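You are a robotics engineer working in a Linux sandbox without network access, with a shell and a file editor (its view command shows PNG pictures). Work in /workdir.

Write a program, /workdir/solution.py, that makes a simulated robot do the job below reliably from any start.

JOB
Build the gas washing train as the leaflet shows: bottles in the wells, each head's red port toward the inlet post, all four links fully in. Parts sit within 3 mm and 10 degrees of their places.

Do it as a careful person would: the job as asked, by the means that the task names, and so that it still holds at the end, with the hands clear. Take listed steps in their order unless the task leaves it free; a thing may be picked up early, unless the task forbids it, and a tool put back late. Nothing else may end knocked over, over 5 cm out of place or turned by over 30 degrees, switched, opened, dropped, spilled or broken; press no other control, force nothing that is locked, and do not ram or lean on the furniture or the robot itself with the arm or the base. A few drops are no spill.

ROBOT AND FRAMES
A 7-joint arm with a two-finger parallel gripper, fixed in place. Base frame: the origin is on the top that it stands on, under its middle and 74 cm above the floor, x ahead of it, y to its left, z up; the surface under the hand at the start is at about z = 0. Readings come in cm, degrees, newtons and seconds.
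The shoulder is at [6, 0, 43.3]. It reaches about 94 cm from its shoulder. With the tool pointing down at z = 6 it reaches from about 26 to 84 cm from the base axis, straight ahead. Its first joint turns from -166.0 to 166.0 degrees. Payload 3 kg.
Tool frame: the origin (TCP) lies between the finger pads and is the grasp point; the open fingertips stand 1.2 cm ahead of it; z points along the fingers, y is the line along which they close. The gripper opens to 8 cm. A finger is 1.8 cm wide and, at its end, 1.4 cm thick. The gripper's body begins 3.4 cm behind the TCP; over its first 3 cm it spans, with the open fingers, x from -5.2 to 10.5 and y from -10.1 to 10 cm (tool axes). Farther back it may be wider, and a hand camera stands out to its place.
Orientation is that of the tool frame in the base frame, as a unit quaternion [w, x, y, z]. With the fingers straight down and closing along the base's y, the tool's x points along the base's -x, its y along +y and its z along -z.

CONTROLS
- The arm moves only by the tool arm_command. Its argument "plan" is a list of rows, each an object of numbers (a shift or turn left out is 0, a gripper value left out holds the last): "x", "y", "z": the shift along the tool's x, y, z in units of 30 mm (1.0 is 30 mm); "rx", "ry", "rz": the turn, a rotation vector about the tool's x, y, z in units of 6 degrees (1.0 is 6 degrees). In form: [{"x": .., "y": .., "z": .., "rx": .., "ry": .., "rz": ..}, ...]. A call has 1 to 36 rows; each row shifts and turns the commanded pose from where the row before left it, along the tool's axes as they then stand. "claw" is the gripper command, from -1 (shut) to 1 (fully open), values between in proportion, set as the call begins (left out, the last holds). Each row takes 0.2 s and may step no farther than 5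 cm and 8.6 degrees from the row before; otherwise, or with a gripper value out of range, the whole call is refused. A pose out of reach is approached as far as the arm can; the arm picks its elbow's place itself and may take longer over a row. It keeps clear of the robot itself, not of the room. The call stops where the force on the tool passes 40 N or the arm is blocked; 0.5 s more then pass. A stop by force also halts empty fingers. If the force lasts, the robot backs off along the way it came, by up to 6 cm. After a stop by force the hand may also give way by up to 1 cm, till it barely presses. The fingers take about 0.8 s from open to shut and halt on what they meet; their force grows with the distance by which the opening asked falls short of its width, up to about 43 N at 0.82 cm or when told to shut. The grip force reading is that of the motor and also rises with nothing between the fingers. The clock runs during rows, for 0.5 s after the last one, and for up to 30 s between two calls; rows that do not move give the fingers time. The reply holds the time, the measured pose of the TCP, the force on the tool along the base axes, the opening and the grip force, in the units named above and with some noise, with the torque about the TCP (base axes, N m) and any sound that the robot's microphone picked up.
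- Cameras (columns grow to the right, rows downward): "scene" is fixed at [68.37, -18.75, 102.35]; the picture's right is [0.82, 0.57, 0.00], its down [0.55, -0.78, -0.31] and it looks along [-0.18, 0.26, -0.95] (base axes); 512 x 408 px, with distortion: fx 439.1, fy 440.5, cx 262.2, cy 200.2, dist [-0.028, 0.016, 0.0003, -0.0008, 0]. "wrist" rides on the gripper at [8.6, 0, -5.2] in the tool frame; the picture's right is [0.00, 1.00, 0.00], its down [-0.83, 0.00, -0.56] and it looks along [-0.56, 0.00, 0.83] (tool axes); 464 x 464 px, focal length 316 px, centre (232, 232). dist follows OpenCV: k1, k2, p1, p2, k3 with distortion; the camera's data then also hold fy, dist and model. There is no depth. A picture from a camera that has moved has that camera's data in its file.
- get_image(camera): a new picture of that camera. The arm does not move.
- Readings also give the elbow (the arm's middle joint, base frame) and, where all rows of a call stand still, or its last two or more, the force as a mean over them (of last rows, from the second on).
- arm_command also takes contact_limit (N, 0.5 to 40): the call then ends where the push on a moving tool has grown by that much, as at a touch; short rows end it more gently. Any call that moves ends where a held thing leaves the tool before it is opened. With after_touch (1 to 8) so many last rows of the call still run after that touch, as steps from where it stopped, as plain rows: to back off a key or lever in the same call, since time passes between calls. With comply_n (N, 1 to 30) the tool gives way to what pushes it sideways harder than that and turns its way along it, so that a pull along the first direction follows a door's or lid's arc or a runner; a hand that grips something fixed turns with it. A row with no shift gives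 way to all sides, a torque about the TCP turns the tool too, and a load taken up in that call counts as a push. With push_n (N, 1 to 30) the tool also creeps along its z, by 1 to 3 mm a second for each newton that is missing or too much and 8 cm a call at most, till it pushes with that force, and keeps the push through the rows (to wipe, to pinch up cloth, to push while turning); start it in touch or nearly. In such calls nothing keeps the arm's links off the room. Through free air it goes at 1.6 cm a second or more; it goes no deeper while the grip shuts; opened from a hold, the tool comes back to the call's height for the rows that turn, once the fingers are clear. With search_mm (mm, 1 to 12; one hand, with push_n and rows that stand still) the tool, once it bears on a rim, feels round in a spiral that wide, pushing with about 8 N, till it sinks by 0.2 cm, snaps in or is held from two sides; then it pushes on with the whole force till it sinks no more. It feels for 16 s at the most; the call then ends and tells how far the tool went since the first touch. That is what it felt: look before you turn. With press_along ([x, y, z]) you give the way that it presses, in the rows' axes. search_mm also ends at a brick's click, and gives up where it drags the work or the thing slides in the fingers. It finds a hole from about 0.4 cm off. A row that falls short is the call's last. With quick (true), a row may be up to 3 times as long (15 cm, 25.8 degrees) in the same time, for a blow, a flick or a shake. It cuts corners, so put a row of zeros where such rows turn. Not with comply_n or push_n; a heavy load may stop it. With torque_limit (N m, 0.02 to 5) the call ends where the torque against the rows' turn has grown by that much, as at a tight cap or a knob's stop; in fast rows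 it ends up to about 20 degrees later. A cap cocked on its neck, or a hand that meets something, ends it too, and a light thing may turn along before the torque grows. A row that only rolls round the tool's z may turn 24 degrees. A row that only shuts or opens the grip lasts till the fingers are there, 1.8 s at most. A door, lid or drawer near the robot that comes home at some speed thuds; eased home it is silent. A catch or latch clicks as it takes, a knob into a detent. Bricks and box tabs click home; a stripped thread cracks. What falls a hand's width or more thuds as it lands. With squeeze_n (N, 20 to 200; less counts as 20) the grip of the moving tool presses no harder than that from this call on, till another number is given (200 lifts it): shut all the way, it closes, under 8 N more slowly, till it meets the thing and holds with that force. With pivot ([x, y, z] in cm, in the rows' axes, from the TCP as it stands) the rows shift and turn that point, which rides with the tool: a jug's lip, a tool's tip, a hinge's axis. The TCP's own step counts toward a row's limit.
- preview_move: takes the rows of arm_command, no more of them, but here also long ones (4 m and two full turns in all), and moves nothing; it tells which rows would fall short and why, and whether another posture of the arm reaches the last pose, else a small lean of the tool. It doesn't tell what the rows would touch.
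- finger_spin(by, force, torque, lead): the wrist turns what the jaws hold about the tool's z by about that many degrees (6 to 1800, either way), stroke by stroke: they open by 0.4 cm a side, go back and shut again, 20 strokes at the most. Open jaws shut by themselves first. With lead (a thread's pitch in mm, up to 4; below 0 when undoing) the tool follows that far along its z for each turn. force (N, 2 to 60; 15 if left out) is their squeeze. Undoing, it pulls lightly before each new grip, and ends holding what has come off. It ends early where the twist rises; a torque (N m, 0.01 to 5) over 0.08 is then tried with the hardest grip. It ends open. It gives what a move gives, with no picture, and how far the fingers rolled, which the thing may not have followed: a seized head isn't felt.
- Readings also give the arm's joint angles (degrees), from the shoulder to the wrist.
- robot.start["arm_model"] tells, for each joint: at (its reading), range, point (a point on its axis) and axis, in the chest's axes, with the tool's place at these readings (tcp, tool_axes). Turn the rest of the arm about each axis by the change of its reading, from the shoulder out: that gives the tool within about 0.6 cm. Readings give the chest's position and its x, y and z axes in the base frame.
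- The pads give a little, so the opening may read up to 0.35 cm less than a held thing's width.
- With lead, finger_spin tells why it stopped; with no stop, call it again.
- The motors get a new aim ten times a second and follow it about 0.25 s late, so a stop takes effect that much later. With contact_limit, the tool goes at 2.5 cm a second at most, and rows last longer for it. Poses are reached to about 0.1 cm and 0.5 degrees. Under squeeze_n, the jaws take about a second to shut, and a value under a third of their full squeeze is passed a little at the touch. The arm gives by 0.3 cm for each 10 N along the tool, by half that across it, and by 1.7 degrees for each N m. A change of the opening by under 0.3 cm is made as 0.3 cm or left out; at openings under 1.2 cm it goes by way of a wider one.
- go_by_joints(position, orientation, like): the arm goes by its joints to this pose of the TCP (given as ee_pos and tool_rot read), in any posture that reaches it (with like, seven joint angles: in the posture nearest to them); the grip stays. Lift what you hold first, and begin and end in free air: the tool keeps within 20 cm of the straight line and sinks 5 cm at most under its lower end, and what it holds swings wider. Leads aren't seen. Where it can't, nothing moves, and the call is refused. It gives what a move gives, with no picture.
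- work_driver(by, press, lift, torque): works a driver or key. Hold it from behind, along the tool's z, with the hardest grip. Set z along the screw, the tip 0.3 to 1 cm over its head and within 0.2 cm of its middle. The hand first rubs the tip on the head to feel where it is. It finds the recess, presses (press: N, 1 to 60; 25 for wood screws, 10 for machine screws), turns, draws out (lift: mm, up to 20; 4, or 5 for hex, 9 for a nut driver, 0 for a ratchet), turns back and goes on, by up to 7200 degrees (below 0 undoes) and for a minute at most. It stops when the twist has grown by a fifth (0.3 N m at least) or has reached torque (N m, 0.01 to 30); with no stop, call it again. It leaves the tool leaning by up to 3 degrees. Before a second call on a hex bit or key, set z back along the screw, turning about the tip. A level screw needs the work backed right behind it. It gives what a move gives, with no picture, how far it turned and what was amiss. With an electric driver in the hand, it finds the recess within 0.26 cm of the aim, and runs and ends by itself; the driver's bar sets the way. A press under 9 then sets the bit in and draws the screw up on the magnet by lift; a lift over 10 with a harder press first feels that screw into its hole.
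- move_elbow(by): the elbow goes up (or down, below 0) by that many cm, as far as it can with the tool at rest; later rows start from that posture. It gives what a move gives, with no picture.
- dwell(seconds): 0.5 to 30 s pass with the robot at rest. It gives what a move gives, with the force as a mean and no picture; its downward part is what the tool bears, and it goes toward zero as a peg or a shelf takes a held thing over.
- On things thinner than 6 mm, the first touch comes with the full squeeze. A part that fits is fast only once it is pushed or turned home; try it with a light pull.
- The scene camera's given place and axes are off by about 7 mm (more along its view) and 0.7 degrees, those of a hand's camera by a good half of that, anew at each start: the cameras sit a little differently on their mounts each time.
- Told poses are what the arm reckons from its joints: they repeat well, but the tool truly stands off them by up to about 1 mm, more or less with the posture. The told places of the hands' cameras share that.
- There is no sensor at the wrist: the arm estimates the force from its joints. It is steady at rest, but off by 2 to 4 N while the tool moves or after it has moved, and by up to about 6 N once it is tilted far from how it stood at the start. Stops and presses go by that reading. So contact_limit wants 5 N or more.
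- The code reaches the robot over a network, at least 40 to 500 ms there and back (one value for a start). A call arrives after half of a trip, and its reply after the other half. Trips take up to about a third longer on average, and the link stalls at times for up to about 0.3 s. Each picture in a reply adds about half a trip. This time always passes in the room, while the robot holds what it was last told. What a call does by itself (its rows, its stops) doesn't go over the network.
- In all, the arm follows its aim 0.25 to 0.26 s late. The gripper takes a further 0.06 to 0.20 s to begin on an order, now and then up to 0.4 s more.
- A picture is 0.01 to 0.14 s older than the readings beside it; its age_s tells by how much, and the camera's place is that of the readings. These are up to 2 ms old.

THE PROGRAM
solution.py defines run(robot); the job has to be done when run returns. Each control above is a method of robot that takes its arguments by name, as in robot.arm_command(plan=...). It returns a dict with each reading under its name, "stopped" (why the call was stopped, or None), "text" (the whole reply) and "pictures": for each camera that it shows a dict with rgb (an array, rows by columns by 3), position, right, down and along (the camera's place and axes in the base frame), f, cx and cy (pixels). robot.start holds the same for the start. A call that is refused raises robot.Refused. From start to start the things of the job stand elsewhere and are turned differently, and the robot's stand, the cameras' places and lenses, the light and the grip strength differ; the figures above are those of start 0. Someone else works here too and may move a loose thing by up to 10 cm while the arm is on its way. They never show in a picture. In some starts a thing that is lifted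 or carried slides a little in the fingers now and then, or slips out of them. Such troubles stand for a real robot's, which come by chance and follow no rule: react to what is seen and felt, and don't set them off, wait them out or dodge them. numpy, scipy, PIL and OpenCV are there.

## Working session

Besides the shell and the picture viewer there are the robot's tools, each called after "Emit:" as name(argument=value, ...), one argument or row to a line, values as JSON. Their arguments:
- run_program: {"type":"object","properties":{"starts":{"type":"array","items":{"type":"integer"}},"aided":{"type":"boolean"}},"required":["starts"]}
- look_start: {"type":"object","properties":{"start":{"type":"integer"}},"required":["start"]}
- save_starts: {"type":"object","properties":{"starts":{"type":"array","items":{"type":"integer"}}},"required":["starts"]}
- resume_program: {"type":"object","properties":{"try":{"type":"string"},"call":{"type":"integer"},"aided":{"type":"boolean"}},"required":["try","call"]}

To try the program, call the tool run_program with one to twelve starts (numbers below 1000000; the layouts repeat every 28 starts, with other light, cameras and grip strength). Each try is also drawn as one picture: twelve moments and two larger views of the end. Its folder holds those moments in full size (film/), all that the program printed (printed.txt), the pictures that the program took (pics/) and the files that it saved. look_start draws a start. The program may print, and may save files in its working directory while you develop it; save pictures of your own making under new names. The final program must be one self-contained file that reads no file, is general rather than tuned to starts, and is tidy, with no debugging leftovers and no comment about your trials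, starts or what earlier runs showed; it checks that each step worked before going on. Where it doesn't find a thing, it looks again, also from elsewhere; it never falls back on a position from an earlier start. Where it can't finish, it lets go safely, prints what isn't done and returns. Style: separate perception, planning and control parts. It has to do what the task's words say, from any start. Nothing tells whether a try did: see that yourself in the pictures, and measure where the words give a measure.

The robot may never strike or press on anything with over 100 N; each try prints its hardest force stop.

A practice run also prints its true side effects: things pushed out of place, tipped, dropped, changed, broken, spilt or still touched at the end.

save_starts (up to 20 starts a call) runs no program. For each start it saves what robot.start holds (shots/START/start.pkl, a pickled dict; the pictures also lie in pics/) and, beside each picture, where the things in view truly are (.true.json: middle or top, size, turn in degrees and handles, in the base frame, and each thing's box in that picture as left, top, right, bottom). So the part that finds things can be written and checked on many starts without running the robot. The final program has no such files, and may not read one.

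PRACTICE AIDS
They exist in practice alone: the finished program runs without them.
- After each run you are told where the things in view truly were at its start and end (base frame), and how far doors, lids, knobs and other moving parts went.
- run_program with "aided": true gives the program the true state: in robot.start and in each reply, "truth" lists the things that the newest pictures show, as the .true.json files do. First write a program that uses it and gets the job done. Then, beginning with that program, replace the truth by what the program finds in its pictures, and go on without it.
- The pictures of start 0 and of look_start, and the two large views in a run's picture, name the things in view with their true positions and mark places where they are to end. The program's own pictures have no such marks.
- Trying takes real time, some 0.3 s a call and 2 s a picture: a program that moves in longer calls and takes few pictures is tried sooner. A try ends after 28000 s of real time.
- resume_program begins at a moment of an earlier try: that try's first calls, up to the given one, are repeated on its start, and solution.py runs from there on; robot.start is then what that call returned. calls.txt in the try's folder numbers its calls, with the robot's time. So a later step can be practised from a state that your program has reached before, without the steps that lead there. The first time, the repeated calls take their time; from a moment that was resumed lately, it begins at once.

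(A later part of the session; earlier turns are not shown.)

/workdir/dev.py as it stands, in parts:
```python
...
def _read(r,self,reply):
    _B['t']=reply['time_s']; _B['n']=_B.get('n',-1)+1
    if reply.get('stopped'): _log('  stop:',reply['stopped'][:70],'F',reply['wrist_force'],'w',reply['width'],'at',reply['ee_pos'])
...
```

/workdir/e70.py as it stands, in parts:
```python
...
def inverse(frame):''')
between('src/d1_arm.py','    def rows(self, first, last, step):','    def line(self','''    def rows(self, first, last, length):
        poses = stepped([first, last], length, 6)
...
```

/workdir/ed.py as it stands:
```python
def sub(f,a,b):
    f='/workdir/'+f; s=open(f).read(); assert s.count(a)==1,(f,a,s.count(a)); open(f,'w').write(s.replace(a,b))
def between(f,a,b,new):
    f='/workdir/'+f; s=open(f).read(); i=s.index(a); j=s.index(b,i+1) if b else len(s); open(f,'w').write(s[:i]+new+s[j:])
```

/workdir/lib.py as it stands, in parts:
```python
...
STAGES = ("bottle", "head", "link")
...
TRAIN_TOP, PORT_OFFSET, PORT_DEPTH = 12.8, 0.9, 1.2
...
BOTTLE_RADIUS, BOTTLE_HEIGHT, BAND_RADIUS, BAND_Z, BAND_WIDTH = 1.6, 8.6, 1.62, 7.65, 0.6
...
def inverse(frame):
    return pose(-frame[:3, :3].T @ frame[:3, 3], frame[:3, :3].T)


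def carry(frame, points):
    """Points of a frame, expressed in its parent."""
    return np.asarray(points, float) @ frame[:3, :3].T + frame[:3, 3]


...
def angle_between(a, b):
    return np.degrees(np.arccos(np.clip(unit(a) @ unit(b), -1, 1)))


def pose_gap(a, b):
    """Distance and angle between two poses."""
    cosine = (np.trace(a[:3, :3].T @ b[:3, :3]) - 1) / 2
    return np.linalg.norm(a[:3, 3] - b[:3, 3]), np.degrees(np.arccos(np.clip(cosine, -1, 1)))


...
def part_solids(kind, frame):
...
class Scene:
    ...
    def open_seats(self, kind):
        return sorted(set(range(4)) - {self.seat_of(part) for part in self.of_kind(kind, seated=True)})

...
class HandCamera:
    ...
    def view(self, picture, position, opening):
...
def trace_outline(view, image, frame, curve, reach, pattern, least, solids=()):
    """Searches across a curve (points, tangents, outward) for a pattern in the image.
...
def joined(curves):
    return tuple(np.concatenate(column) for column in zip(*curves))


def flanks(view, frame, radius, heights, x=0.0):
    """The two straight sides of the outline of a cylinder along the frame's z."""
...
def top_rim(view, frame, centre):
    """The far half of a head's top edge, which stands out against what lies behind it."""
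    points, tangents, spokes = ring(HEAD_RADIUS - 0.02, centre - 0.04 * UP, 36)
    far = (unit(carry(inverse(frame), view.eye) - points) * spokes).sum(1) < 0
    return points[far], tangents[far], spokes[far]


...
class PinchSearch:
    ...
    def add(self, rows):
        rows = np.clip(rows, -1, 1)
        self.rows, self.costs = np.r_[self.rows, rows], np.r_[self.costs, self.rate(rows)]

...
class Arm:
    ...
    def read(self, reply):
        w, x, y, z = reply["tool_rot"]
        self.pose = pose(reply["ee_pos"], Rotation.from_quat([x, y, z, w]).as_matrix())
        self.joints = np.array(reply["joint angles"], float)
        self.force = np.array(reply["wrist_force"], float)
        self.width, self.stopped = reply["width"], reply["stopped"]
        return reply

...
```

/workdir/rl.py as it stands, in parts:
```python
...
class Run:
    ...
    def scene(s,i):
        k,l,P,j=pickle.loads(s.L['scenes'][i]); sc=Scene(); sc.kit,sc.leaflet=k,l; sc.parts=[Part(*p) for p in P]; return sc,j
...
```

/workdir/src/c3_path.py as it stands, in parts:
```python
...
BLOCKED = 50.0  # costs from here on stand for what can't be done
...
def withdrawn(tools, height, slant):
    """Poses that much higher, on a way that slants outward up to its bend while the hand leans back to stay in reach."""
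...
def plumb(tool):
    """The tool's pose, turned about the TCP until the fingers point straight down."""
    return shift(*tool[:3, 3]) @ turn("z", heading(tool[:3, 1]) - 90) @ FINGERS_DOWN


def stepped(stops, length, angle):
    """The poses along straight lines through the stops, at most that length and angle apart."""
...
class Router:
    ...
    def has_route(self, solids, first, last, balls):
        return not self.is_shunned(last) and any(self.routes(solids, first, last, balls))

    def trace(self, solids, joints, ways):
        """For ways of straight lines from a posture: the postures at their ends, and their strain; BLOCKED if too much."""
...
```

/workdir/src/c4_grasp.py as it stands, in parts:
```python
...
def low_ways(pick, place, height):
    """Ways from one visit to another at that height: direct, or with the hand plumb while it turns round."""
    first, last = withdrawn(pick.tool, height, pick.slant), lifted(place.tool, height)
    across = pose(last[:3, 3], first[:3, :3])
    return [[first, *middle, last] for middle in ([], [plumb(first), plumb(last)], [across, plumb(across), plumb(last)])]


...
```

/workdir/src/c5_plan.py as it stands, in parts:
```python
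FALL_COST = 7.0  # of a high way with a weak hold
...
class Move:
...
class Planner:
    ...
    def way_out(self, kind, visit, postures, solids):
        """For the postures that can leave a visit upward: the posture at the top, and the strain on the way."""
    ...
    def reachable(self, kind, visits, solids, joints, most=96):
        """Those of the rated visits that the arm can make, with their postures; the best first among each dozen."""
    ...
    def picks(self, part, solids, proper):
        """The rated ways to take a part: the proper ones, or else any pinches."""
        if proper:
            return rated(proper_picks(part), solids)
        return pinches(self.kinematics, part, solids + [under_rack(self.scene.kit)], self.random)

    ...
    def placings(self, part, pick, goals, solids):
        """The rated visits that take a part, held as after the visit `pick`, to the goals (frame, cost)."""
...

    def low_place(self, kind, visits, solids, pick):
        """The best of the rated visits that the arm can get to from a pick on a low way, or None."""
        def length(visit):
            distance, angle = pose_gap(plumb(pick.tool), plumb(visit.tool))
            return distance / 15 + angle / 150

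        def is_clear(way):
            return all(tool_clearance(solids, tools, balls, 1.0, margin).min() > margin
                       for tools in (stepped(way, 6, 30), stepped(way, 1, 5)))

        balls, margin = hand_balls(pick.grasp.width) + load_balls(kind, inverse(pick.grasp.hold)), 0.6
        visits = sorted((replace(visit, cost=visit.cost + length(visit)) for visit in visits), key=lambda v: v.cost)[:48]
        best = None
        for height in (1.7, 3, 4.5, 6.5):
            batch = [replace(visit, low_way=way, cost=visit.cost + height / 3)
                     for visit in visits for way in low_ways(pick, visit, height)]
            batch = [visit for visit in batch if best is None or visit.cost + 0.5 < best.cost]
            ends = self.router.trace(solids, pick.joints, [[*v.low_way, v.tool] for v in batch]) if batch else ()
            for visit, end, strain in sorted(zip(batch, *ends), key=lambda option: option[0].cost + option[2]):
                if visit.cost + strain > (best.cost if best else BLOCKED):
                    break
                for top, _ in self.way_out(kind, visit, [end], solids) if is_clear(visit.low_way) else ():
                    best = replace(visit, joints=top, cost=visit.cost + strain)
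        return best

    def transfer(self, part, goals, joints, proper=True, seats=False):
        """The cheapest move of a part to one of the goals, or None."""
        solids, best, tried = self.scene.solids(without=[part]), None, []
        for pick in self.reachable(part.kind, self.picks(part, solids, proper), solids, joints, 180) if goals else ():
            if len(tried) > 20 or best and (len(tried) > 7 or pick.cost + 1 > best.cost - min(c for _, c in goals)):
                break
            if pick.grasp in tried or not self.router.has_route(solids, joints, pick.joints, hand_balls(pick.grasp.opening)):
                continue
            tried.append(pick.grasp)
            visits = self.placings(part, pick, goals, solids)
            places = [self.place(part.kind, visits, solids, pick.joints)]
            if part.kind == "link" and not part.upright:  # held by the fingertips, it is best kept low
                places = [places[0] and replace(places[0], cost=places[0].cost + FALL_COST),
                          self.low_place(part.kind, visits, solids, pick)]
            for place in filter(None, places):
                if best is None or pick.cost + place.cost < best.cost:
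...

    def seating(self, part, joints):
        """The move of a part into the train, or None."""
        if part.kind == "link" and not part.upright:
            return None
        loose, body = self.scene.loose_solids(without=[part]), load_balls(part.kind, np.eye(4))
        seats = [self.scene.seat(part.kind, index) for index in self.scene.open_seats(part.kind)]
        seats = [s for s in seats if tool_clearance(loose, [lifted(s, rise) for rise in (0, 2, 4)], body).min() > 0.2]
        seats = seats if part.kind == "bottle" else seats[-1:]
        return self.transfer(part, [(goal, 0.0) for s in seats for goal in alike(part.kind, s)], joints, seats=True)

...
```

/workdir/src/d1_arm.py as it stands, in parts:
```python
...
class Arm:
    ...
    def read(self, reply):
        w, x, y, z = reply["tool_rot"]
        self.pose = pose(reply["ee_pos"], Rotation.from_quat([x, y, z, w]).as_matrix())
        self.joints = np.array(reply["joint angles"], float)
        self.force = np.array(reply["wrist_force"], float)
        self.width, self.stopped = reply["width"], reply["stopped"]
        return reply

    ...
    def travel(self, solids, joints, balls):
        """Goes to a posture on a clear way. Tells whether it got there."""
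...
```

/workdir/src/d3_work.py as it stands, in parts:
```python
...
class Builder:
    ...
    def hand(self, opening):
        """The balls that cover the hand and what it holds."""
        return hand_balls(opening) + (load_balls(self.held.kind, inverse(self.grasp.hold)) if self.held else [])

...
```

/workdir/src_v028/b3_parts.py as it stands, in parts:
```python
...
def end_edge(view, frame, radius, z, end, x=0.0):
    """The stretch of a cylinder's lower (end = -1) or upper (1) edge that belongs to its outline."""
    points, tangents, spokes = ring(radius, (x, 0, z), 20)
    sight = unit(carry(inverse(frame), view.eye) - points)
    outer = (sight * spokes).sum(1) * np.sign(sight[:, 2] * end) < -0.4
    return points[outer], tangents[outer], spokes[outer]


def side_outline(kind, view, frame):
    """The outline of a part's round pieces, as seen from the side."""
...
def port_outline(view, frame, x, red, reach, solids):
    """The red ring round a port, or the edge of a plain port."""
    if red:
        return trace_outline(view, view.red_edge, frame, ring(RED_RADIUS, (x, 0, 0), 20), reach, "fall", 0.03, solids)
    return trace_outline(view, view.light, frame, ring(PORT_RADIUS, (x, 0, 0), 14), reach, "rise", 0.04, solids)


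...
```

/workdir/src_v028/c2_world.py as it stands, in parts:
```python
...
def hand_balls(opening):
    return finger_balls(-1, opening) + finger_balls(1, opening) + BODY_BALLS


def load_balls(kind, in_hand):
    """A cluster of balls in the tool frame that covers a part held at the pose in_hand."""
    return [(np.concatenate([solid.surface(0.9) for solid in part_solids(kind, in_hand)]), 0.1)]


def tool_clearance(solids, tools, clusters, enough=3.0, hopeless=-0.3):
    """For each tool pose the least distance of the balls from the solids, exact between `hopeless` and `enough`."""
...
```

```bash
cd /workdir; cat src/b3_parts.py
```

```text
# How far a fit lets a part be off: along three axes in cm, and about them in degrees.
FREE, LEVEL, SLIDING = (1, 1, 1, 20, 20, 20), (1, 1, 0, 0, 0, 20), (1, 1, 0, 0, 0, 0)
SNUG, HELD = (0.3, 0.3, 0.3, 2, 2, 5), (0.03, 0.06, 0.1, 0, 0)


def grip_outline(view, frame):
    """The edges of a link's blue grip that form its outline in a view."""
    eye, core = carry(inverse(frame), view.eye) - GRIP_Z * UP, GRIP_HALF - GRIP_ROUNDING
    curves = []
    for along, (a, b) in enumerate(((1, 2), (2, 0), (0, 1))):
        for side_a, side_b in itertools.product((-1, 1), repeat=2):
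            if (side_a * eye[a] > core[a]) != (side_b * eye[b] > core[b]):
                points, tangents = np.zeros((5, 3)), np.tile(np.eye(3)[along], (5, 1))
                points[:, along] = np.linspace(-0.95, 0.95, 5) * core[along]
                points[:, a], points[:, b] = side_a * core[a], side_b * core[b]
                out = unit(np.cross(tangents, eye - points))
                out *= np.sign((out * points).sum(1, keepdims=True))
                curves.append((points + GRIP_ROUNDING * out + GRIP_Z * UP, tangents, out))
    return joined(curves)


def tube_root(view, frame):
    """Where the tube enters the end of a link's grip that faces the camera."""
    end = np.sign(carry(inverse(frame), view.eye)[0]) * GRIP_HALF[0]
    spokes = circle(1.0, 24)[:, ::-1]
    points = spokes * LEG_RADIUS + (end, 0, GRIP_Z)
    sight = unit(carry(inverse(frame), view.eye) - points)
    plain = ((sight * spokes).sum(1) > 0.25) & (np.abs(sight[:, 0]) > 0.4)
    return points[plain], np.cross([1, 0, 0], spokes)[plain], spokes[plain]


def leg_lines(view, frame):
    """The middle lines of a link's legs."""
    points = np.array([(x, 0, z) for x in (-LEG_X, LEG_X) for z in np.linspace(0.4, LEG_LENGTH - 0.3, 4)])
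    return points, np.tile(UP, (len(points), 1)), unit(np.cross(UP, carry(inverse(frame), view.eye) - points))


def band_line(view, frame, edge=0):
    """The middle line of a bottle's blue band, or its lower (-1) or upper (1) edge.

    These are its near side, and its far side as seen through the mouth.
    """
    points, tangents, spokes = ring(BAND_RADIUS, (0, 0, BAND_Z + edge * BAND_WIDTH / 2), 36)
    sight = unit(carry(inverse(frame), view.eye) - points)
    facing = (sight * spokes).sum(1)
    plain = (facing > 0.22) | ((facing < -0.3) & (sight[:, 2] > 0.4))
    return points[plain], tangents[plain], np.tile(UP * (edge or 1), (plain.sum(), 1))


def end_edge(view, frame, radius, z, end, x=0.0):
    """The stretch of a cylinder's lower (end = -1) or upper (1) edge that belongs to its outline."""
    points, tangents, spokes = ring(radius, (x, 0, z), 20)
    sight = unit(carry(inverse(frame), view.eye) - points)
    outer = (sight * spokes).sum(1) * np.sign(sight[:, 2] * end) < -0.4
    return points[outer], tangents[outer], spokes[outer]


def side_outline(kind, view, frame):
    """The outline of a part's round pieces, as seen from the side."""
    if kind == "bottle":
        return joined([flanks(view, frame, BOTTLE_RADIUS, np.linspace(0.6, BAND_Z - 1.2, 7)),
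                       end_edge(view, frame, BOTTLE_RADIUS, 0, -1), end_edge(view, frame, BOTTLE_RADIUS, BOTTLE_HEIGHT, 1)])
    if kind == "link":
        return joined([end_edge(view, frame, LEG_RADIUS - 0.04, 0, -1, x) for x in (-LEG_X, LEG_X)])
    return joined([flanks(view, frame, HEAD_RADIUS, np.linspace(-1.7, -0.3, 4)),
                   end_edge(view, frame, PLUG_RADIUS - 0.15, 0.1 - PLUG_END, -1),
                   flanks(view, frame, TUBE_RADIUS - 0.06, np.linspace(0.4 - HEAD_LENGTH, -5, 6), -PORT_OFFSET)])


def port_outline(view, frame, x, red, reach, solids):
    """The red ring round a port, or the edge of a plain port."""
    if red:
        return trace_outline(view, view.red_edge, frame, ring(RED_RADIUS, (x, 0, 0), 20), reach, "fall", 0.03, solids)
    return trace_outline(view, view.light, frame, ring(PORT_RADIUS, (x, 0, 0), 14), reach, "rise", 0.04, solids)


def side_on(view, frame, least):
    """Whether a view looks across the frame's z axis, by at least that angle."""
    return least < angle_between(view.eye - frame[:3, 3], frame[:3, 2]) < 180 - least


def part_outlines(kind, view, frame, reach, solids):
    """What a view shows of a part: the outline of its coloured mark first, then its other lines."""
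    scale = view.scale(Part(kind, frame).mark)
    reach, close = max(2.0, reach * scale), scale > 24

    def trace(image, curve, pattern, least, hiding=()):
        return trace_outline(view, image, frame, curve, reach, pattern, least, [*solids, *hiding])

    if kind == "link":
        grip = part_solids(kind, frame)[-1:]
        outlines = [trace(view.blue_edge, grip_outline(view, frame), "fall", 0.025)]
        if close:
            outlines += [trace(view.blue_edge, tube_root(view, frame), "rise", 0.025),
                         trace(view.light, side_outline(kind, view, frame), "step", 0.012, part_solids(kind, frame))]
        elif side_on(view, frame, 25):
            outlines.append(trace(view.busy, leg_lines(view, frame), 2 * LEG_RADIUS * scale + 1, 0.12, grip))
    elif kind == "bottle":
        lean = np.sin(np.radians(angle_between(view.eye - carry(frame, BAND_Z * UP), frame[:3, 2])))
        if BAND_WIDTH * scale * lean > 7:
            outlines = [trace(view.blue_edge, joined([band_line(view, frame, edge) for edge in (-1, 1)]), "fall", 0.01)]
        else:
            outlines = [trace(view.blue_edge, band_line(view, frame), 0.8 * BAND_WIDTH * scale * lean, 0.012)]
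        if side_on(view, frame, 15 if close else 30):
            outlines.append(trace(view.light, side_outline(kind, view, frame), "step", 0.012))
    else:
        outlines = [trace_outline(view, view.light, frame, top_rim(view, frame, (0, 0, 0)), reach, "fall", 0.04, solids)]
        if angle_between(view.eye - frame[:3, 3], frame[:3, 2]) < 78:
            outlines = [port_outline(view, frame, x, x < 0, reach, solids) for x in (-PORT_OFFSET, PORT_OFFSET)] + outlines
        if close:
            outlines.append(trace(view.light, side_outline(kind, view, frame), "step", 0.012, part_solids(kind, frame)[:1]))
    return outlines


def fit_part(kind, views, frame, solids, freedom=FREE, reaches=(0.5, 0.25, 0.12), pivot=None):
    """Fits a part's pose to the views. Returns it with its agreement."""
    mark = Part(kind, frame).mark
    views = [v for v in views if v.covers(v.project(mark))]

    def tracer(guess, reach):
        return [o for view in views for o in part_outlines(kind, view, guess, reach, solids)]

    fitted = fit_pose(frame, tracer, reaches, freedom, pose(mark) if pivot is None else pivot)
    if kind == "bottle":  # pictures don't tell how it is turned about its axis, so that stays as it was
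        fitted = fitted @ turn("z", heading(frame[:3, 0] @ fitted[:3, :3]))
    return fitted, agreement(kind, views, fitted, solids)


def agreement(kind, views, frame, solids):
    """The shares of a part's mark and of its other lines that the views show where they belong."""
    close, sought = np.zeros(2), np.zeros(2)
    for view in views:
        allowed = 0.7 + 0.04 * view.scale(Part(kind, frame).mark)
        for index, outline in enumerate(part_outlines(kind, view, frame, 0.25, solids)):
            close[min(index, 1)] += (np.abs(outline.misfit(frame)) < allowed).sum()
            sought[min(index, 1)] += outline.sought
    return close / (sought + 4)


def directions(count):
    """Unit vectors spread evenly over the sphere."""
    z = np.linspace(1, -1, count)
    around = np.arange(count) * np.pi * (3 - np.sqrt(5))
    return np.c_[np.sqrt(1 - z * z) * np.cos(around), np.sqrt(1 - z * z) * np.sin(around), z]


def unrest(kind, frames, solids):
    """How far a part would stick in the solids or float above them, for each frame."""
    points = np.concatenate([s.surface(2.2) for s in part_solids(kind, np.eye(4))])
    placed = points @ frames[:, :3, :3].transpose(0, 2, 1) + frames[:, None, :3, 3]
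    upright = frames[:, 2, 2] > 0.95
    gaps = [s.distance(placed).min(1) for s in solids]
    return np.abs(np.min([np.where(upright & s.holed, np.maximum(g, 0), g) for s, g in zip(solids, gaps)], axis=0))


def leaders(frames, scores, count, apart):
    """The best frames whose z axes are that many degrees apart."""
    kept = []
    for frame in frames[np.argsort(-scores)[:200]]:
        if len(kept) < count and all(angle_between(frame[:3, 2], other[:3, 2]) > apart for other in kept):
            kept.append(frame)
    return kept


def guess_link(views, spot, solids):
    """Likely poses of a link whose grip shows as the spot."""
    point = locate_grip(views, spot, solids) if spot.thickness > 0.28 * spot.length else None
    if point is None:
        return []
    views = [v for v in views if v.sees(point, solids)]
    spins = np.array([turn("z", yaw) @ shift(z=-GRIP_Z) for yaw in range(0, 180, 15)])
    frames = (np.array([frame_along(point, z) for z in directions(260)])[:, None] @ spins).reshape(-1, 4, 4)
    frames = frames[unrest("link", frames, [s for s in solids if s.distance(point) < 6]) < 0.7]
    if not len(frames):
        return []
    corners = np.array(list(itertools.product((-0.9, 0.9), repeat=3))) * GRIP_HALF + GRIP_Z * UP
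    tube = [(x, 0, z) for x in (-LEG_X, LEG_X) for z in (0.3, 1.1, 1.9, 2.7, 3.3)]
    blue = [v.blue_mask for v in views]
    metal = [cv2.GaussianBlur(v.busy * (1 - spread(b, 1.0)), (0, 0), 0.2 * v.scale(point)) for v, b in zip(views, blue)]
    return leaders(frames, evidence(views, blue, frames, corners) + evidence(views, metal, frames, tube), 4, 35)


def guess_bottle(views, spot, solids):
    """Likely poses of a bottle, standing or lying, whose band shows as the spot."""
    guesses = []
    for level in (BOARD_TOP + BAND_Z, BOARD_TOP + BOTTLE_RADIUS + 0.8):
        point = spot.at_height(level)
        near = [v for v in views if v.sees(point, solids)]
        if not near or not 1.2 < spot.length * np.linalg.norm(point - spot.view.eye) < 5.5:
            continue
        if level > BAND_Z:
            centres = [spot.at_height(floor + BAND_Z) for floor in (0, BOARD_TOP, WELL_FLOOR)]
            steps, axes = np.arange(-1.8, 1.81, 0.2), [np.eye(4)]
        else:
            centres = [spot.at_height(z + 0.8) - 0.8 * UP for z in BOTTLE_RADIUS + np.arange(0, 2.6, 0.5)]
            steps = np.arange(-1.2, 1.21, 0.3)
            axes = [turn("z", yaw) @ turn("y", lean) for yaw in range(0, 180, 15) for lean in (72, 90, 108)]
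        places = np.array([pose(centre + (x, y, 0)) for centre in centres for x in steps for y in steps])
        frames = (places[:, None] @ np.array(axes)).reshape(-1, 4, 4)
        bands = [spread(v.blue_mask - cv2.morphologyEx(v.blue_mask, cv2.MORPH_OPEN, disc(0.45 * v.scale(point))), 1.0)
                 for v in near]
        best = frames[evidence(near, bands, frames, circle(BOTTLE_RADIUS, 14)).argmax()]
        if level > BAND_Z:
            guesses.append(best @ shift(z=-BAND_Z))
            continue
        for flip, lean in itertools.product((0, 180), (72, 90)):
            guess = pose(best[:3, 3]) @ turn("z", heading(best[:3, 2]) + flip) @ turn("y", lean) @ shift(z=-BAND_Z)
            guesses += [guess] if guess[2, 3] > 0.3 else []
    return guesses


@dataclass
class Spot:
    """A blue patch in a view; its length and thickness are angles in radians."""
    view: View
    ray: np.ndarray
    length: float
    thickness: float

    def at_height(self, z):
        return self.view.eye + np.multiply.outer((z - self.view.eye[2]) / min(self.ray[2], -0.05), self.ray)

    def belongs_to(self, part):
        """Whether it is a part's blue mark, or that mark mirrored in a link's legs."""
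        points, allowed = part.mark[None], {"link": 1.6, "bottle": 2.0, "head": 0.0}[part.kind]
        if part.kind == "link" and self.thickness * np.linalg.norm(part.mark - self.view.eye) < 2.5 * LEG_RADIUS:
            points = np.r_[points, carry(part.pose, [(x, 0, z) for x in (-LEG_X, LEG_X) for z in (0.8, 2.6)])]
        return np.linalg.norm(np.cross(points - self.view.eye, self.ray), axis=1).min() < allowed

    def is_print(self, leaflet):
        sheet = inverse(leaflet @ turn("x", LEAFLET_SLOPE))
        eye, ray = carry(sheet, self.view.eye), sheet[:3, :3] @ self.ray
        depth = -eye[2] / min(ray[2], -0.01)
        x, y, _ = eye + depth * ray
        known = np.linalg.norm(np.subtract(LEAFLET_PRINTS, (x, y)), axis=1).min() < 1.3
        return abs(x) < LEAFLET_WIDTH / 2 and 0 < y < LEAFLET_LENGTH and (known or self.length * depth < 2.1)


def blue_spots(view):
    """The blue patches in a view."""
    mask = ((view.blue_mask > 0.25) & (view.hidden == 0)).astype(np.uint8)
    inside, spots = cv2.distanceTransform(mask, cv2.DIST_L2, 3), []
    count, labels, boxes, _ = cv2.connectedComponentsWithStats(mask)
    for label in range(1, count):
        if boxes[label, cv2.CC_STAT_AREA] >= 14:
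            pixels = np.argwhere(labels == label)[:, ::-1]
            middle, sides, _ = cv2.minAreaRect(pixels.astype(np.float32))
            sizes = np.array([max(sides), 2 * inside[pixels[:, 1], pixels[:, 0]].max() - 1]) / view.focal[0]
            spots.append(Spot(view, view.ray(middle), *sizes))
    return spots


def locate_grip(views, spot, solids):
    """Where along a spot's ray the other views show a link's grip as well, or None."""
    points = spot.at_height(np.arange(0.5, TRAIN_TOP + 5, 0.15))
    ranges = np.linalg.norm(points - spot.view.eye, axis=1)
    fitting = (np.abs(spot.thickness * ranges - 1.6) < 0.9) & (np.min([s.distance(points) for s in solids], 0) > 0.35)
    fitting &= np.min([s.distance(points) for s in solids], 0) < 5
    points, score = points[fitting], np.zeros(fitting.sum())
    for view in views if len(points) else ():
        if angle_between(view.eye - points[0], -spot.ray) > 7:
            blue = cv2.GaussianBlur(view.blue_mask, (0, 0), 0.45 * view.scale(points[0]))
            score += (sample(blue, view.project(points)) - 0.3) * view.sees(points, solids)
    return points[score.argmax()] if len(points) and score.max() > 0.2 else None


def rated_fit(kind, views, guess, solids):
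    """A part's pose, fitted from a guess, and how well the views bear it out."""
    frame, (mark, lines) = fit_part(kind, views, guess, solids)
    body = carry(frame, part_solids(kind, np.eye(4))[0].surface(2.2))
    shown = np.any([view.sees(body, solids) for view in views], axis=0).mean()
    return frame, mark + 0.5 * (lines - max(0, unrest(kind, frame[None], solids)[0] - 0.3) - max(0, 0.5 - shown))


def best_fit(kind, views, guesses, solids):
    """The part that the views bear out best, starting from each guess, or None."""
    fits = sorted((rated_fit(kind, views, guess, solids) for guess in guesses), key=lambda fit: -fit[1])
    if fits and kind == "bottle" and not Part(kind, fits[0][0]).upright:
        reversed_bottle = fits[0][0] @ shift(z=BAND_Z) @ turn("y", 180) @ shift(z=-BAND_Z)
        fits.append(rated_fit(kind, views, reversed_bottle, solids))
    frame, score = max(fits, key=lambda fit: fit[1], default=(None, 0))
    return Part(kind, frame) if score > 0.75 else None


def strange_spots(view, scene):
    """The blue patches in a view that neither the known parts nor the leaflet account for."""
    spots = [spot for spot in blue_spots(view) if not any(spot.belongs_to(part) for part in scene.parts)]
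    return [spot for spot in spots if scene.leaflet is None or not spot.is_print(scene.leaflet)]


def find_blue_parts(views, scene):
    """The links and bottles that the views show besides the scene's parts, and the spots left unexplained."""
    spots = sorted((s for v in views for s in strange_spots(v, scene)), key=lambda s: -s.length * s.thickness)
    solids, known = scene.screens(), list(scene.parts)
    for kind, guess in (("link", guess_link), ("bottle", guess_bottle)):
        for spot in spots:
            if not any(spot.belongs_to(part) for part in known):
                part = best_fit(kind, views, guess(views, spot, solids), solids)
                if part and all(np.linalg.norm(part.mark - other.mark) > 1.2 for other in known):
                    known.append(part)
    return known[len(scene.parts):], [s for s in spots if not any(s.belongs_to(part) for part in known)]


def find_head(views, site, solids):
    """The pose of a head that stands upright at about the site, or None."""
    views = [v for v in views if v.sees(site[:3, 3], solids)]
    if not views:
        return None
    steps = np.arange(-1.3, 1.31, 0.1)
    frames = frames_around(pose(site[:3, 3]), steps, steps, [0])
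    red = frames[evidence(views, [v.red_mask for v in views], frames, circle(RED_RADIUS - 0.12, 10)).argmax()]
    yaw = heading(site[:3, 3] - red[:3, 3])
    fits = [fit_part("head", views, red @ turn("z", yaw + aside) @ shift(x=PORT_OFFSET), solids, LEVEL, (0.25, 0.12))
            for aside in (0, -18, 18)]
    frame, (mark, lines) = max(fits, key=lambda fit: fit[1].sum())
    return frame if mark > 0.4 and lines > 0.15 else None


def in_sight(part, view, solids):
    """Whether a view has most of a part's mark in it. A bottle's band doesn't show from straight above."""
    if part.kind == "bottle" and not side_on(view, part.pose @ shift(z=BAND_Z), 22):
        return False
    radius = {"bottle": BAND_RADIUS, "head": PORT_OFFSET + RED_RADIUS, "link": GRIP_HALF[0]}[part.kind]
    points = part.mark + circle(radius, 12) @ part.pose[:3, :3].T
    return view.sees(points, solids).mean() > 0.55


def find_again(part, view, solids):
    """The pose of a part that a view shows at about its known place, or None."""
    if part.kind == "head" and part.upright:
        return find_head([view], part.pose, solids)
    frame, (mark, _) = fit_part(part.kind, [view], part.pose, solids, LEVEL)
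    return frame if mark > 0.3 else None


def resting_poses(part, level):
    """The part's pose made exact for each way it can rest on something level; level is the table's height."""
    frame, poses = part.pose, []
    if part.tilt < 14:
        floors = {"bottle": (0, BOARD_TOP, WELL_FLOOR), "link": (0, BOARD_TOP, TRAIN_TOP - PORT_DEPTH),
                  "head": (RACK_TOP + HEAD_HEIGHT, TRAIN_TOP)}[part.kind]
        poses = [shift(*part.mark[:2], level + z) @ turn("z", heading(frame[:3, 0])) for z in floors]
    elif abs(part.tilt - 90) < 14 and (part.kind == "bottle" or part.kind == "link" and abs(frame[2, 1]) > 0.99):
        height, back = (BOTTLE_RADIUS, BAND_Z) if part.kind == "bottle" else (GRIP_HALF[1], GRIP_Z)
        flat = turn("z", heading(frame[:3, 2])) @ turn("y", 90) @ turn("z", -90 * np.sign(frame[2, 1] or 1))
        poses = [shift(*part.mark[:2], level + z + height) @ flat @ shift(z=-back) for z in (0, BOARD_TOP)]
    return [p for p in poses if abs(Part(part.kind, p).mark[2] - part.mark[2]) < 0.3]


def settle(part, views, scene):
    """Refits a part, knowing that it rests on something level, if the views allow for that."""
    solids = scene.screens(without=[part])
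    free = agreement(part.kind, views, part.pose, solids)
    part.level = False
    for guess in resting_poses(part, scene.kit[2, 3]):
        frame, shares = fit_part(part.kind, views, guess, solids, (1, 1, 0.1, 0, 0, 20), (0.2, 0.12))
        frame[2, 3] = guess[2, 3]
        if part.upright or (shares.sum() > free.sum() - 0.15 and unrest(part.kind, frame[None], solids)[0] < 0.15):
            part.pose, part.level = frame, True
    if part.kind == "bottle" and not part.upright:
        part.pose = frame_along(part.pose[:3, 3], part.pose[:3, 2])


def fit_held(kind, view, frame):
    """The pose of a part that the fingers took at the frame, or None. It may have slid down between the pads."""
    view = view.without_fingers()
    across = view.tool[:3, 1]
    level = unit(np.cross(across, UP))
    pivot = pose(view.tool[:3, 3], np.c_[level, across, np.cross(level, across)])
    best, best_score = None, 0.4
    for slide in (0, 0.3, 0.6, 0.9, 1.2, 1.6):
        guess = moved(frame, -slide * pivot[:3, 2])
        other, (mark, lines) = fit_part(kind, [view], guess, [], (*HELD, 3 * (kind == "head")), pivot=pivot)
        score = mark + 0.3 * lines - 0.03 * bool(slide)
        if score > best_score:
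            best, best_score = other, score
        if best_score > 0.85:
            break
    return best


def locate_ring(views, point, trace):
    """Where a ring near the point really is, or None. trace(view, frame, reach) finds its outline."""
    def tracer(frame, reach):
        return [trace(view, frame, max(2.0, reach * view.scale(point))) for view in views]

    frame = fit_pose(pose(point), tracer, (0.3, 0.2, 0.1), SLIDING, pose(point))
    close = sum((np.abs(o.misfit(frame)) < 1.2).sum() for o in tracer(frame, 0.15))
    return frame[:3, 3] if close >= 8 * len(views) else None


def locate_port(views, point, red, solids):
    return locate_ring(views, point, lambda view, frame, reach: port_outline(view, frame, 0, red, reach, solids))


def locate_well(views, point, solids):
    return locate_ring(views, point, lambda view, frame, reach: trace_outline(
        view, view.light, frame, ring(WELL_RADIUS, count=32), reach, "step", 0.025, solids))


def is_gone(part, view, solids):
    """Whether a view looks right at the place of a link's grip or a bottle's band and shows no blue."""
    if part.kind == "link":
        points = part.mark + circle(0.3, 6)
    elif part.kind == "bottle" and side_on(view, part.pose @ shift(z=BAND_Z), 22):
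        points = carry(part.pose, band_line(view, part.pose)[0])
    else:
        return False
    if len(points) < 6 or not view.sees(points, solids).all():
        return False
    return sample(spread(view.blue_mask, 1.0), view.project(points)).mean() < 0.08
```

```bash
cd /workdir; cat > build.py <<'EOF'
import glob,sys
files=sorted(glob.glob('/workdir/src/*.py'))
src='\n\n\n'.join(open(f).read().strip('\n') for f in files)+'\n'
open('/workdir/lib.py','w').write(src)
extra=''.join('\n'+open(f).read() for f in sys.argv[1:])
open('/workdir/solution.py','w').write(src+extra)
EOF
awk 'length>120{print FILENAME":"FNR": "$0}' src/*.py; python3 build.py dev.py; python3 -m pyflakes lib.py 2>&1 | head; python3 - <<'EOF'
import ast,re
s=open('/workdir/lib.py').read(); t=ast.parse(s)
names=set()
for n in ast.walk(t):
    if isinstance(n,(ast.FunctionDef,ast.ClassDef)): names.add(n.name)
for n in t.body:
    if isinstance(n,ast.Assign):
        for x in ast.walk(n.targets[0]):
            if isinstance(x,ast.Name): names.add(x.id)
print([n for n in names if len(re.findall(r'\b'+n+r'\b',s))<2])
print([a for a in set(re.findall(r'self\.(\w+)',s)) if len(re.findall(r'\.'+a+r'\b',s))<2 and a not in names])
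EOF
```

```text
src/b3_parts.py:64:                        end_edge(view, frame, BOTTLE_RADIUS, 0, -1), end_edge(view, frame, BOTTLE_RADIUS, BOTTLE_HEIGHT, 1)])
src/b3_parts.py:109:         outlines = [trace_outline(view, view.light, frame, top_rim(view, frame, (0, 0, 0)), reach, "fall", 0.04, solids)]
src/b3_parts.py:111:             outlines = [port_outline(view, frame, x, x < 0, reach, solids) for x in (-PORT_OFFSET, PORT_OFFSET)] + outlines
src/b3_parts.py:113:             outlines.append(trace(view.light, side_outline(kind, view, frame), "step", 0.012, part_solids(kind, frame)[:1]))
src/c1_kin.py:7: FOREARM = ((0, 0, 5.9), (0, 4, 5.3), (0, 8.2, 6.2), (8, 8.5, 6.0), (15, 5, 6.2), (21, 1, 6.3), (28, 0, 6.8), (35, 0, 7.5))
src/c2_world.py:51:             result[near] = np.minimum(result[near], solid.distance(centres @ spins[near] + places[near]).min(1) - radius)
src/c3_path.py:16:     """Poses that much higher, on a way that slants outward up to its bend while the hand leans back to stay in reach."""
src/c3_path.py:61:         joints = np.concatenate([np.linspace(a, b, int(np.abs(b - a).max() / 1.5) + 3) for a, b in zip(stops, stops[1:])])
src/c3_path.py:103:         """For ways of straight lines from a posture: the postures at their ends, and their strain; BLOCKED if too much."""
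src/c4_grasp.py:161:     return [[first, *middle, last] for middle in ([], [plumb(first), plumb(last)], [across, plumb(across), plumb(last)])]
src/c4_grasp.py:229:         tools, openings, slants, widths = tools[live], openings[live], slants[live], np.full(live.sum(), self.handle.width)
src/c4_grasp.py:270:             self.add(first + random.uniform(0.3, 1.4, (120, 1)) * (second - third) + random.normal(0, 0.01, first.shape))
src/c5_plan.py:96:         visits = sorted((replace(visit, cost=visit.cost + length(visit)) for visit in visits), key=lambda v: v.cost)[:48]
src/c5_plan.py:116:             if pick.grasp in tried or not self.router.has_route(solids, joints, pick.joints, hand_balls(pick.grasp.opening)):
src/c5_plan.py:210:             steps = np.array([withdrawn(tool, height, slant) for height, slant in ((2, 0), (2, 0.5), (1, 1.3), (2, -0.8))])
src/d2_look.py:134:             stations = sorted(stations, key=lambda s: np.linalg.norm((carry(self.scene.kit, s[1]) - self.lost_near)[:2]))
src/d3_work.py:50:             if not self.arm.travel(self.scene.solids(without=[self.held]), visit.joints, self.hand(visit.grasp.opening)):
src/d3_work.py:257:         print("Not done:", ", ".join(f"{kind} {index + 1}" for kind in STAGES for index in builder.scene.open_seats(kind)))
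python3.13: No module named pyflakes
[]
['normals', 'force', 'pixels']
```

```bash
cd /workdir; cat > e74.py <<'EOF'
from ed import *
f='src/b3_parts.py'
sub(f,'''        return joined([flanks(view, frame, BOTTLE_RADIUS, np.linspace(0.6, BAND_Z - 1.2, 7)),
                       end_edge(view, frame, BOTTLE_RADIUS, 0, -1), end_edge(view, frame, BOTTLE_RADIUS, BOTTLE_HEIGHT, 1)])
''','''        return joined([flanks(view, frame, BOTTLE_RADIUS, np.linspace(0.6, BAND_Z - 1.2, 7)),
                       end_edge(view, frame, BOTTLE_RADIUS, 0, -1),
                       end_edge(view, frame, BOTTLE_RADIUS, BOTTLE_HEIGHT, 1)])
''')
between(f,'''        outlines = [trace_outline(view, view.light, frame, top_rim(''','''    return outlines


def fit_part''','''        outlines, cap = [], part_solids(kind, frame)[:1]
        if angle_between(view.eye - frame[:3, 3], frame[:3, 2]) < 78:
            outlines = [port_outline(view, frame, x, x < 0, reach, solids) for x in (-PORT_OFFSET, PORT_OFFSET)]
        outlines.append(trace(view.light, top_rim(view, frame, (0, 0, 0)), "fall", 0.04))
        if close:
            outlines.append(trace(view.light, side_outline(kind, view, frame), "step", 0.012, cap))
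''')
sub('src/c1_kin.py','''(21, 1, 6.3), (28, 0, 6.8), (35, 0, 7.5))''','''(21, 1, 6.3),
           (28, 0, 6.8), (35, 0, 7.5))''')
sub('src/c2_world.py','''            result[near] = np.minimum(result[near], solid.distance(centres @ spins[near] + places[near]).min(1) - radius)
''','''            gaps = solid.distance(centres @ spins[near] + places[near]).min(1) - radius
            result[near] = np.minimum(result[near], gaps)
''')
f='src/c3_path.py'
sub(f,'''"""Poses that much higher, on a way that slants outward up to its bend while the hand leans back to stay in reach."""''','''"""Poses that much higher. Up to its bend the way slants outward, and the hand leans back to stay in reach."""''')
sub(f,'''        joints = np.concatenate([np.linspace(a, b, int(np.abs(b - a).max() / 1.5) + 3) for a, b in zip(stops, stops[1:])])
''','''        joints = np.concatenate([np.linspace(first, last, int(np.abs(last - first).max() / 1.5) + 3)
                                 for first, last in zip(stops, stops[1:])])
''')
sub(f,'''"""For ways of straight lines from a posture: the postures at their ends, and their strain; BLOCKED if too much."""''','''"""For ways of straight lines from a posture: the postures at their ends, and the strain on each way."""''')
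f='src/c4_grasp.py'
sub(f,'''    return [[first, *middle, last] for middle in ([], [plumb(first), plumb(last)], [across, plumb(across), plumb(last)])]
''','''    return [[first, last], [first, plumb(first), plumb(last), last], [first, across, plumb(across), plumb(last), last]]
''')
sub(f,'''        tools, openings, slants, widths = tools[live], openings[live], slants[live], np.full(live.sum(), self.handle.width)
        own, body = np.full(len(tools), 0.6), part_solids(self.part.kind, self.part.pose)
''','''        tools, openings, slants = tools[live], openings[live], slants[live]
        widths, own = np.full(len(tools), self.handle.width), np.full(len(tools), 0.6)
        body = part_solids(self.part.kind, self.part.pose)
''')
sub(f,'''            self.add(first + random.uniform(0.3, 1.4, (120, 1)) * (second - third) + random.normal(0, 0.01, first.shape))
''','''            steps = random.uniform(0.3, 1.4, (120, 1)) * (second - third)
            self.add(first + steps + random.normal(0, 0.01, first.shape))
''')
f='src/c5_plan.py'
between(f,'    def low_place(self','    def seating(self','''    def low_place(self, kind, visits, solids, pick):
        """The best of the rated visits that the arm can get to from a pick on a low way, or None."""
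        def with_way(visit):
            distance, angle = pose_gap(plumb(pick.tool), plumb(visit.tool))
            return replace(visit, cost=visit.cost + distance / 15 + angle / 150)

        def is_clear(way):
            return all(tool_clearance(solids, stepped(way, *steps), balls, 1.0, 0.6).min() > 0.6
                       for steps in ((6, 30), (1, 5)))

        balls = hand_balls(pick.grasp.width) + load_balls(kind, inverse(pick.grasp.hold))
        visits, best = sorted(map(with_way, visits), key=lambda visit: visit.cost)[:48], None
        for height in (1.7, 3, 4.5, 6.5):
            batch = [replace(visit, low_way=way, cost=visit.cost + height / 3)
                     for visit in visits for way in low_ways(pick, visit, height)]
            batch = [visit for visit in batch if best is None or visit.cost + 0.5 < best.cost]
            ends = self.router.trace(solids, pick.joints, [[*v.low_way, v.tool] for v in batch]) if batch else ()
            for visit, end, strain in sorted(zip(batch, *ends), key=lambda option: option[0].cost + option[2]):
                if visit.cost + strain > (best.cost if best else BLOCKED):
                    break
                for top, _ in self.way_out(kind, visit, [end], solids) if is_clear(visit.low_way) else ():
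                    best = replace(visit, joints=top, cost=visit.cost + strain)
        return best

    def sequels(self, part, pick, goals, solids):
        """The visits that may follow a pick. A lying link gives the pads little hold, so it is best kept low."""
        visits = self.placings(part, pick, goals, solids)
        high = self.place(part.kind, visits, solids, pick.joints)
        if part.kind != "link" or part.upright:
            return [high]
        return [high and replace(high, cost=high.cost + FALL_COST), self.low_place(part.kind, visits, solids, pick)]

    def transfer(self, part, goals, joints, proper=True, seats=False):
        """The cheapest move of a part to one of the goals, or None."""
        solids, best, tried = self.scene.solids(without=[part]), None, []
        for pick in self.reachable(part.kind, self.picks(part, solids, proper), solids, joints, 180) if goals else ():
            if len(tried) > 20 or best and (len(tried) > 7 or pick.cost + 1 > best.cost - min(c for _, c in goals)):
                break
            balls = hand_balls(pick.grasp.opening)
            if pick.grasp in tried or not self.router.has_route(solids, joints, pick.joints, balls):
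                continue
            tried.append(pick.grasp)
            for place in filter(None, self.sequels(part, pick, goals, solids)):
                if best is None or pick.cost + place.cost < best.cost:
                    best = Move(part, pick, place, seats)
        return best

''')
sub(f,'''            steps = np.array([withdrawn(tool, height, slant) for height, slant in ((2, 0), (2, 0.5), (1, 1.3), (2, -0.8))])
''','''            steps = np.array([withdrawn(tool, *way) for way in ((2, 0), (2, 0.5), (1, 1.3), (2, -0.8))])
''')
sub('src/d2_look.py','''            stations = sorted(stations, key=lambda s: np.linalg.norm((carry(self.scene.kit, s[1]) - self.lost_near)[:2]))
''','''            lost = carry(inverse(self.scene.kit), self.lost_near)
            stations = sorted(stations, key=lambda station: np.linalg.norm((station[1] - lost)[:2]))
''')
f='src/d3_work.py'
sub(f,'''        try:
            if not self.arm.travel(self.scene.solids(without=[self.held]), visit.joints, self.hand(visit.grasp.opening)):
''','''        solids = self.scene.solids(without=[self.held])
        try:
            if not self.arm.travel(solids, visit.joints, self.hand(visit.grasp.opening)):
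''')
sub(f,'''        print("Not done:", ", ".join(f"{kind} {index + 1}" for kind in STAGES for index in builder.scene.open_seats(kind)))''','''        left = [f"{kind} {index + 1}" for kind in STAGES for index in builder.scene.open_seats(kind)]
        print("Not done:", ", ".join(left) or "the last check")''')
sub('src/d1_arm.py','''        self.force = np.array(reply["wrist_force"], float)
''','')
sub('dev.py','''    _B['t']=reply['time_s'];''','''    self.force=np.array(reply['wrist_force'],float); _B['t']=reply['time_s'];''')
EOF
python3 e74.py; awk 'length>120{print FILENAME":"FNR": "$0}' src/*.py; python3 build.py dev.py; python3 -c "import solution"; rm -f dev.txt
```

```text
(no output)
```

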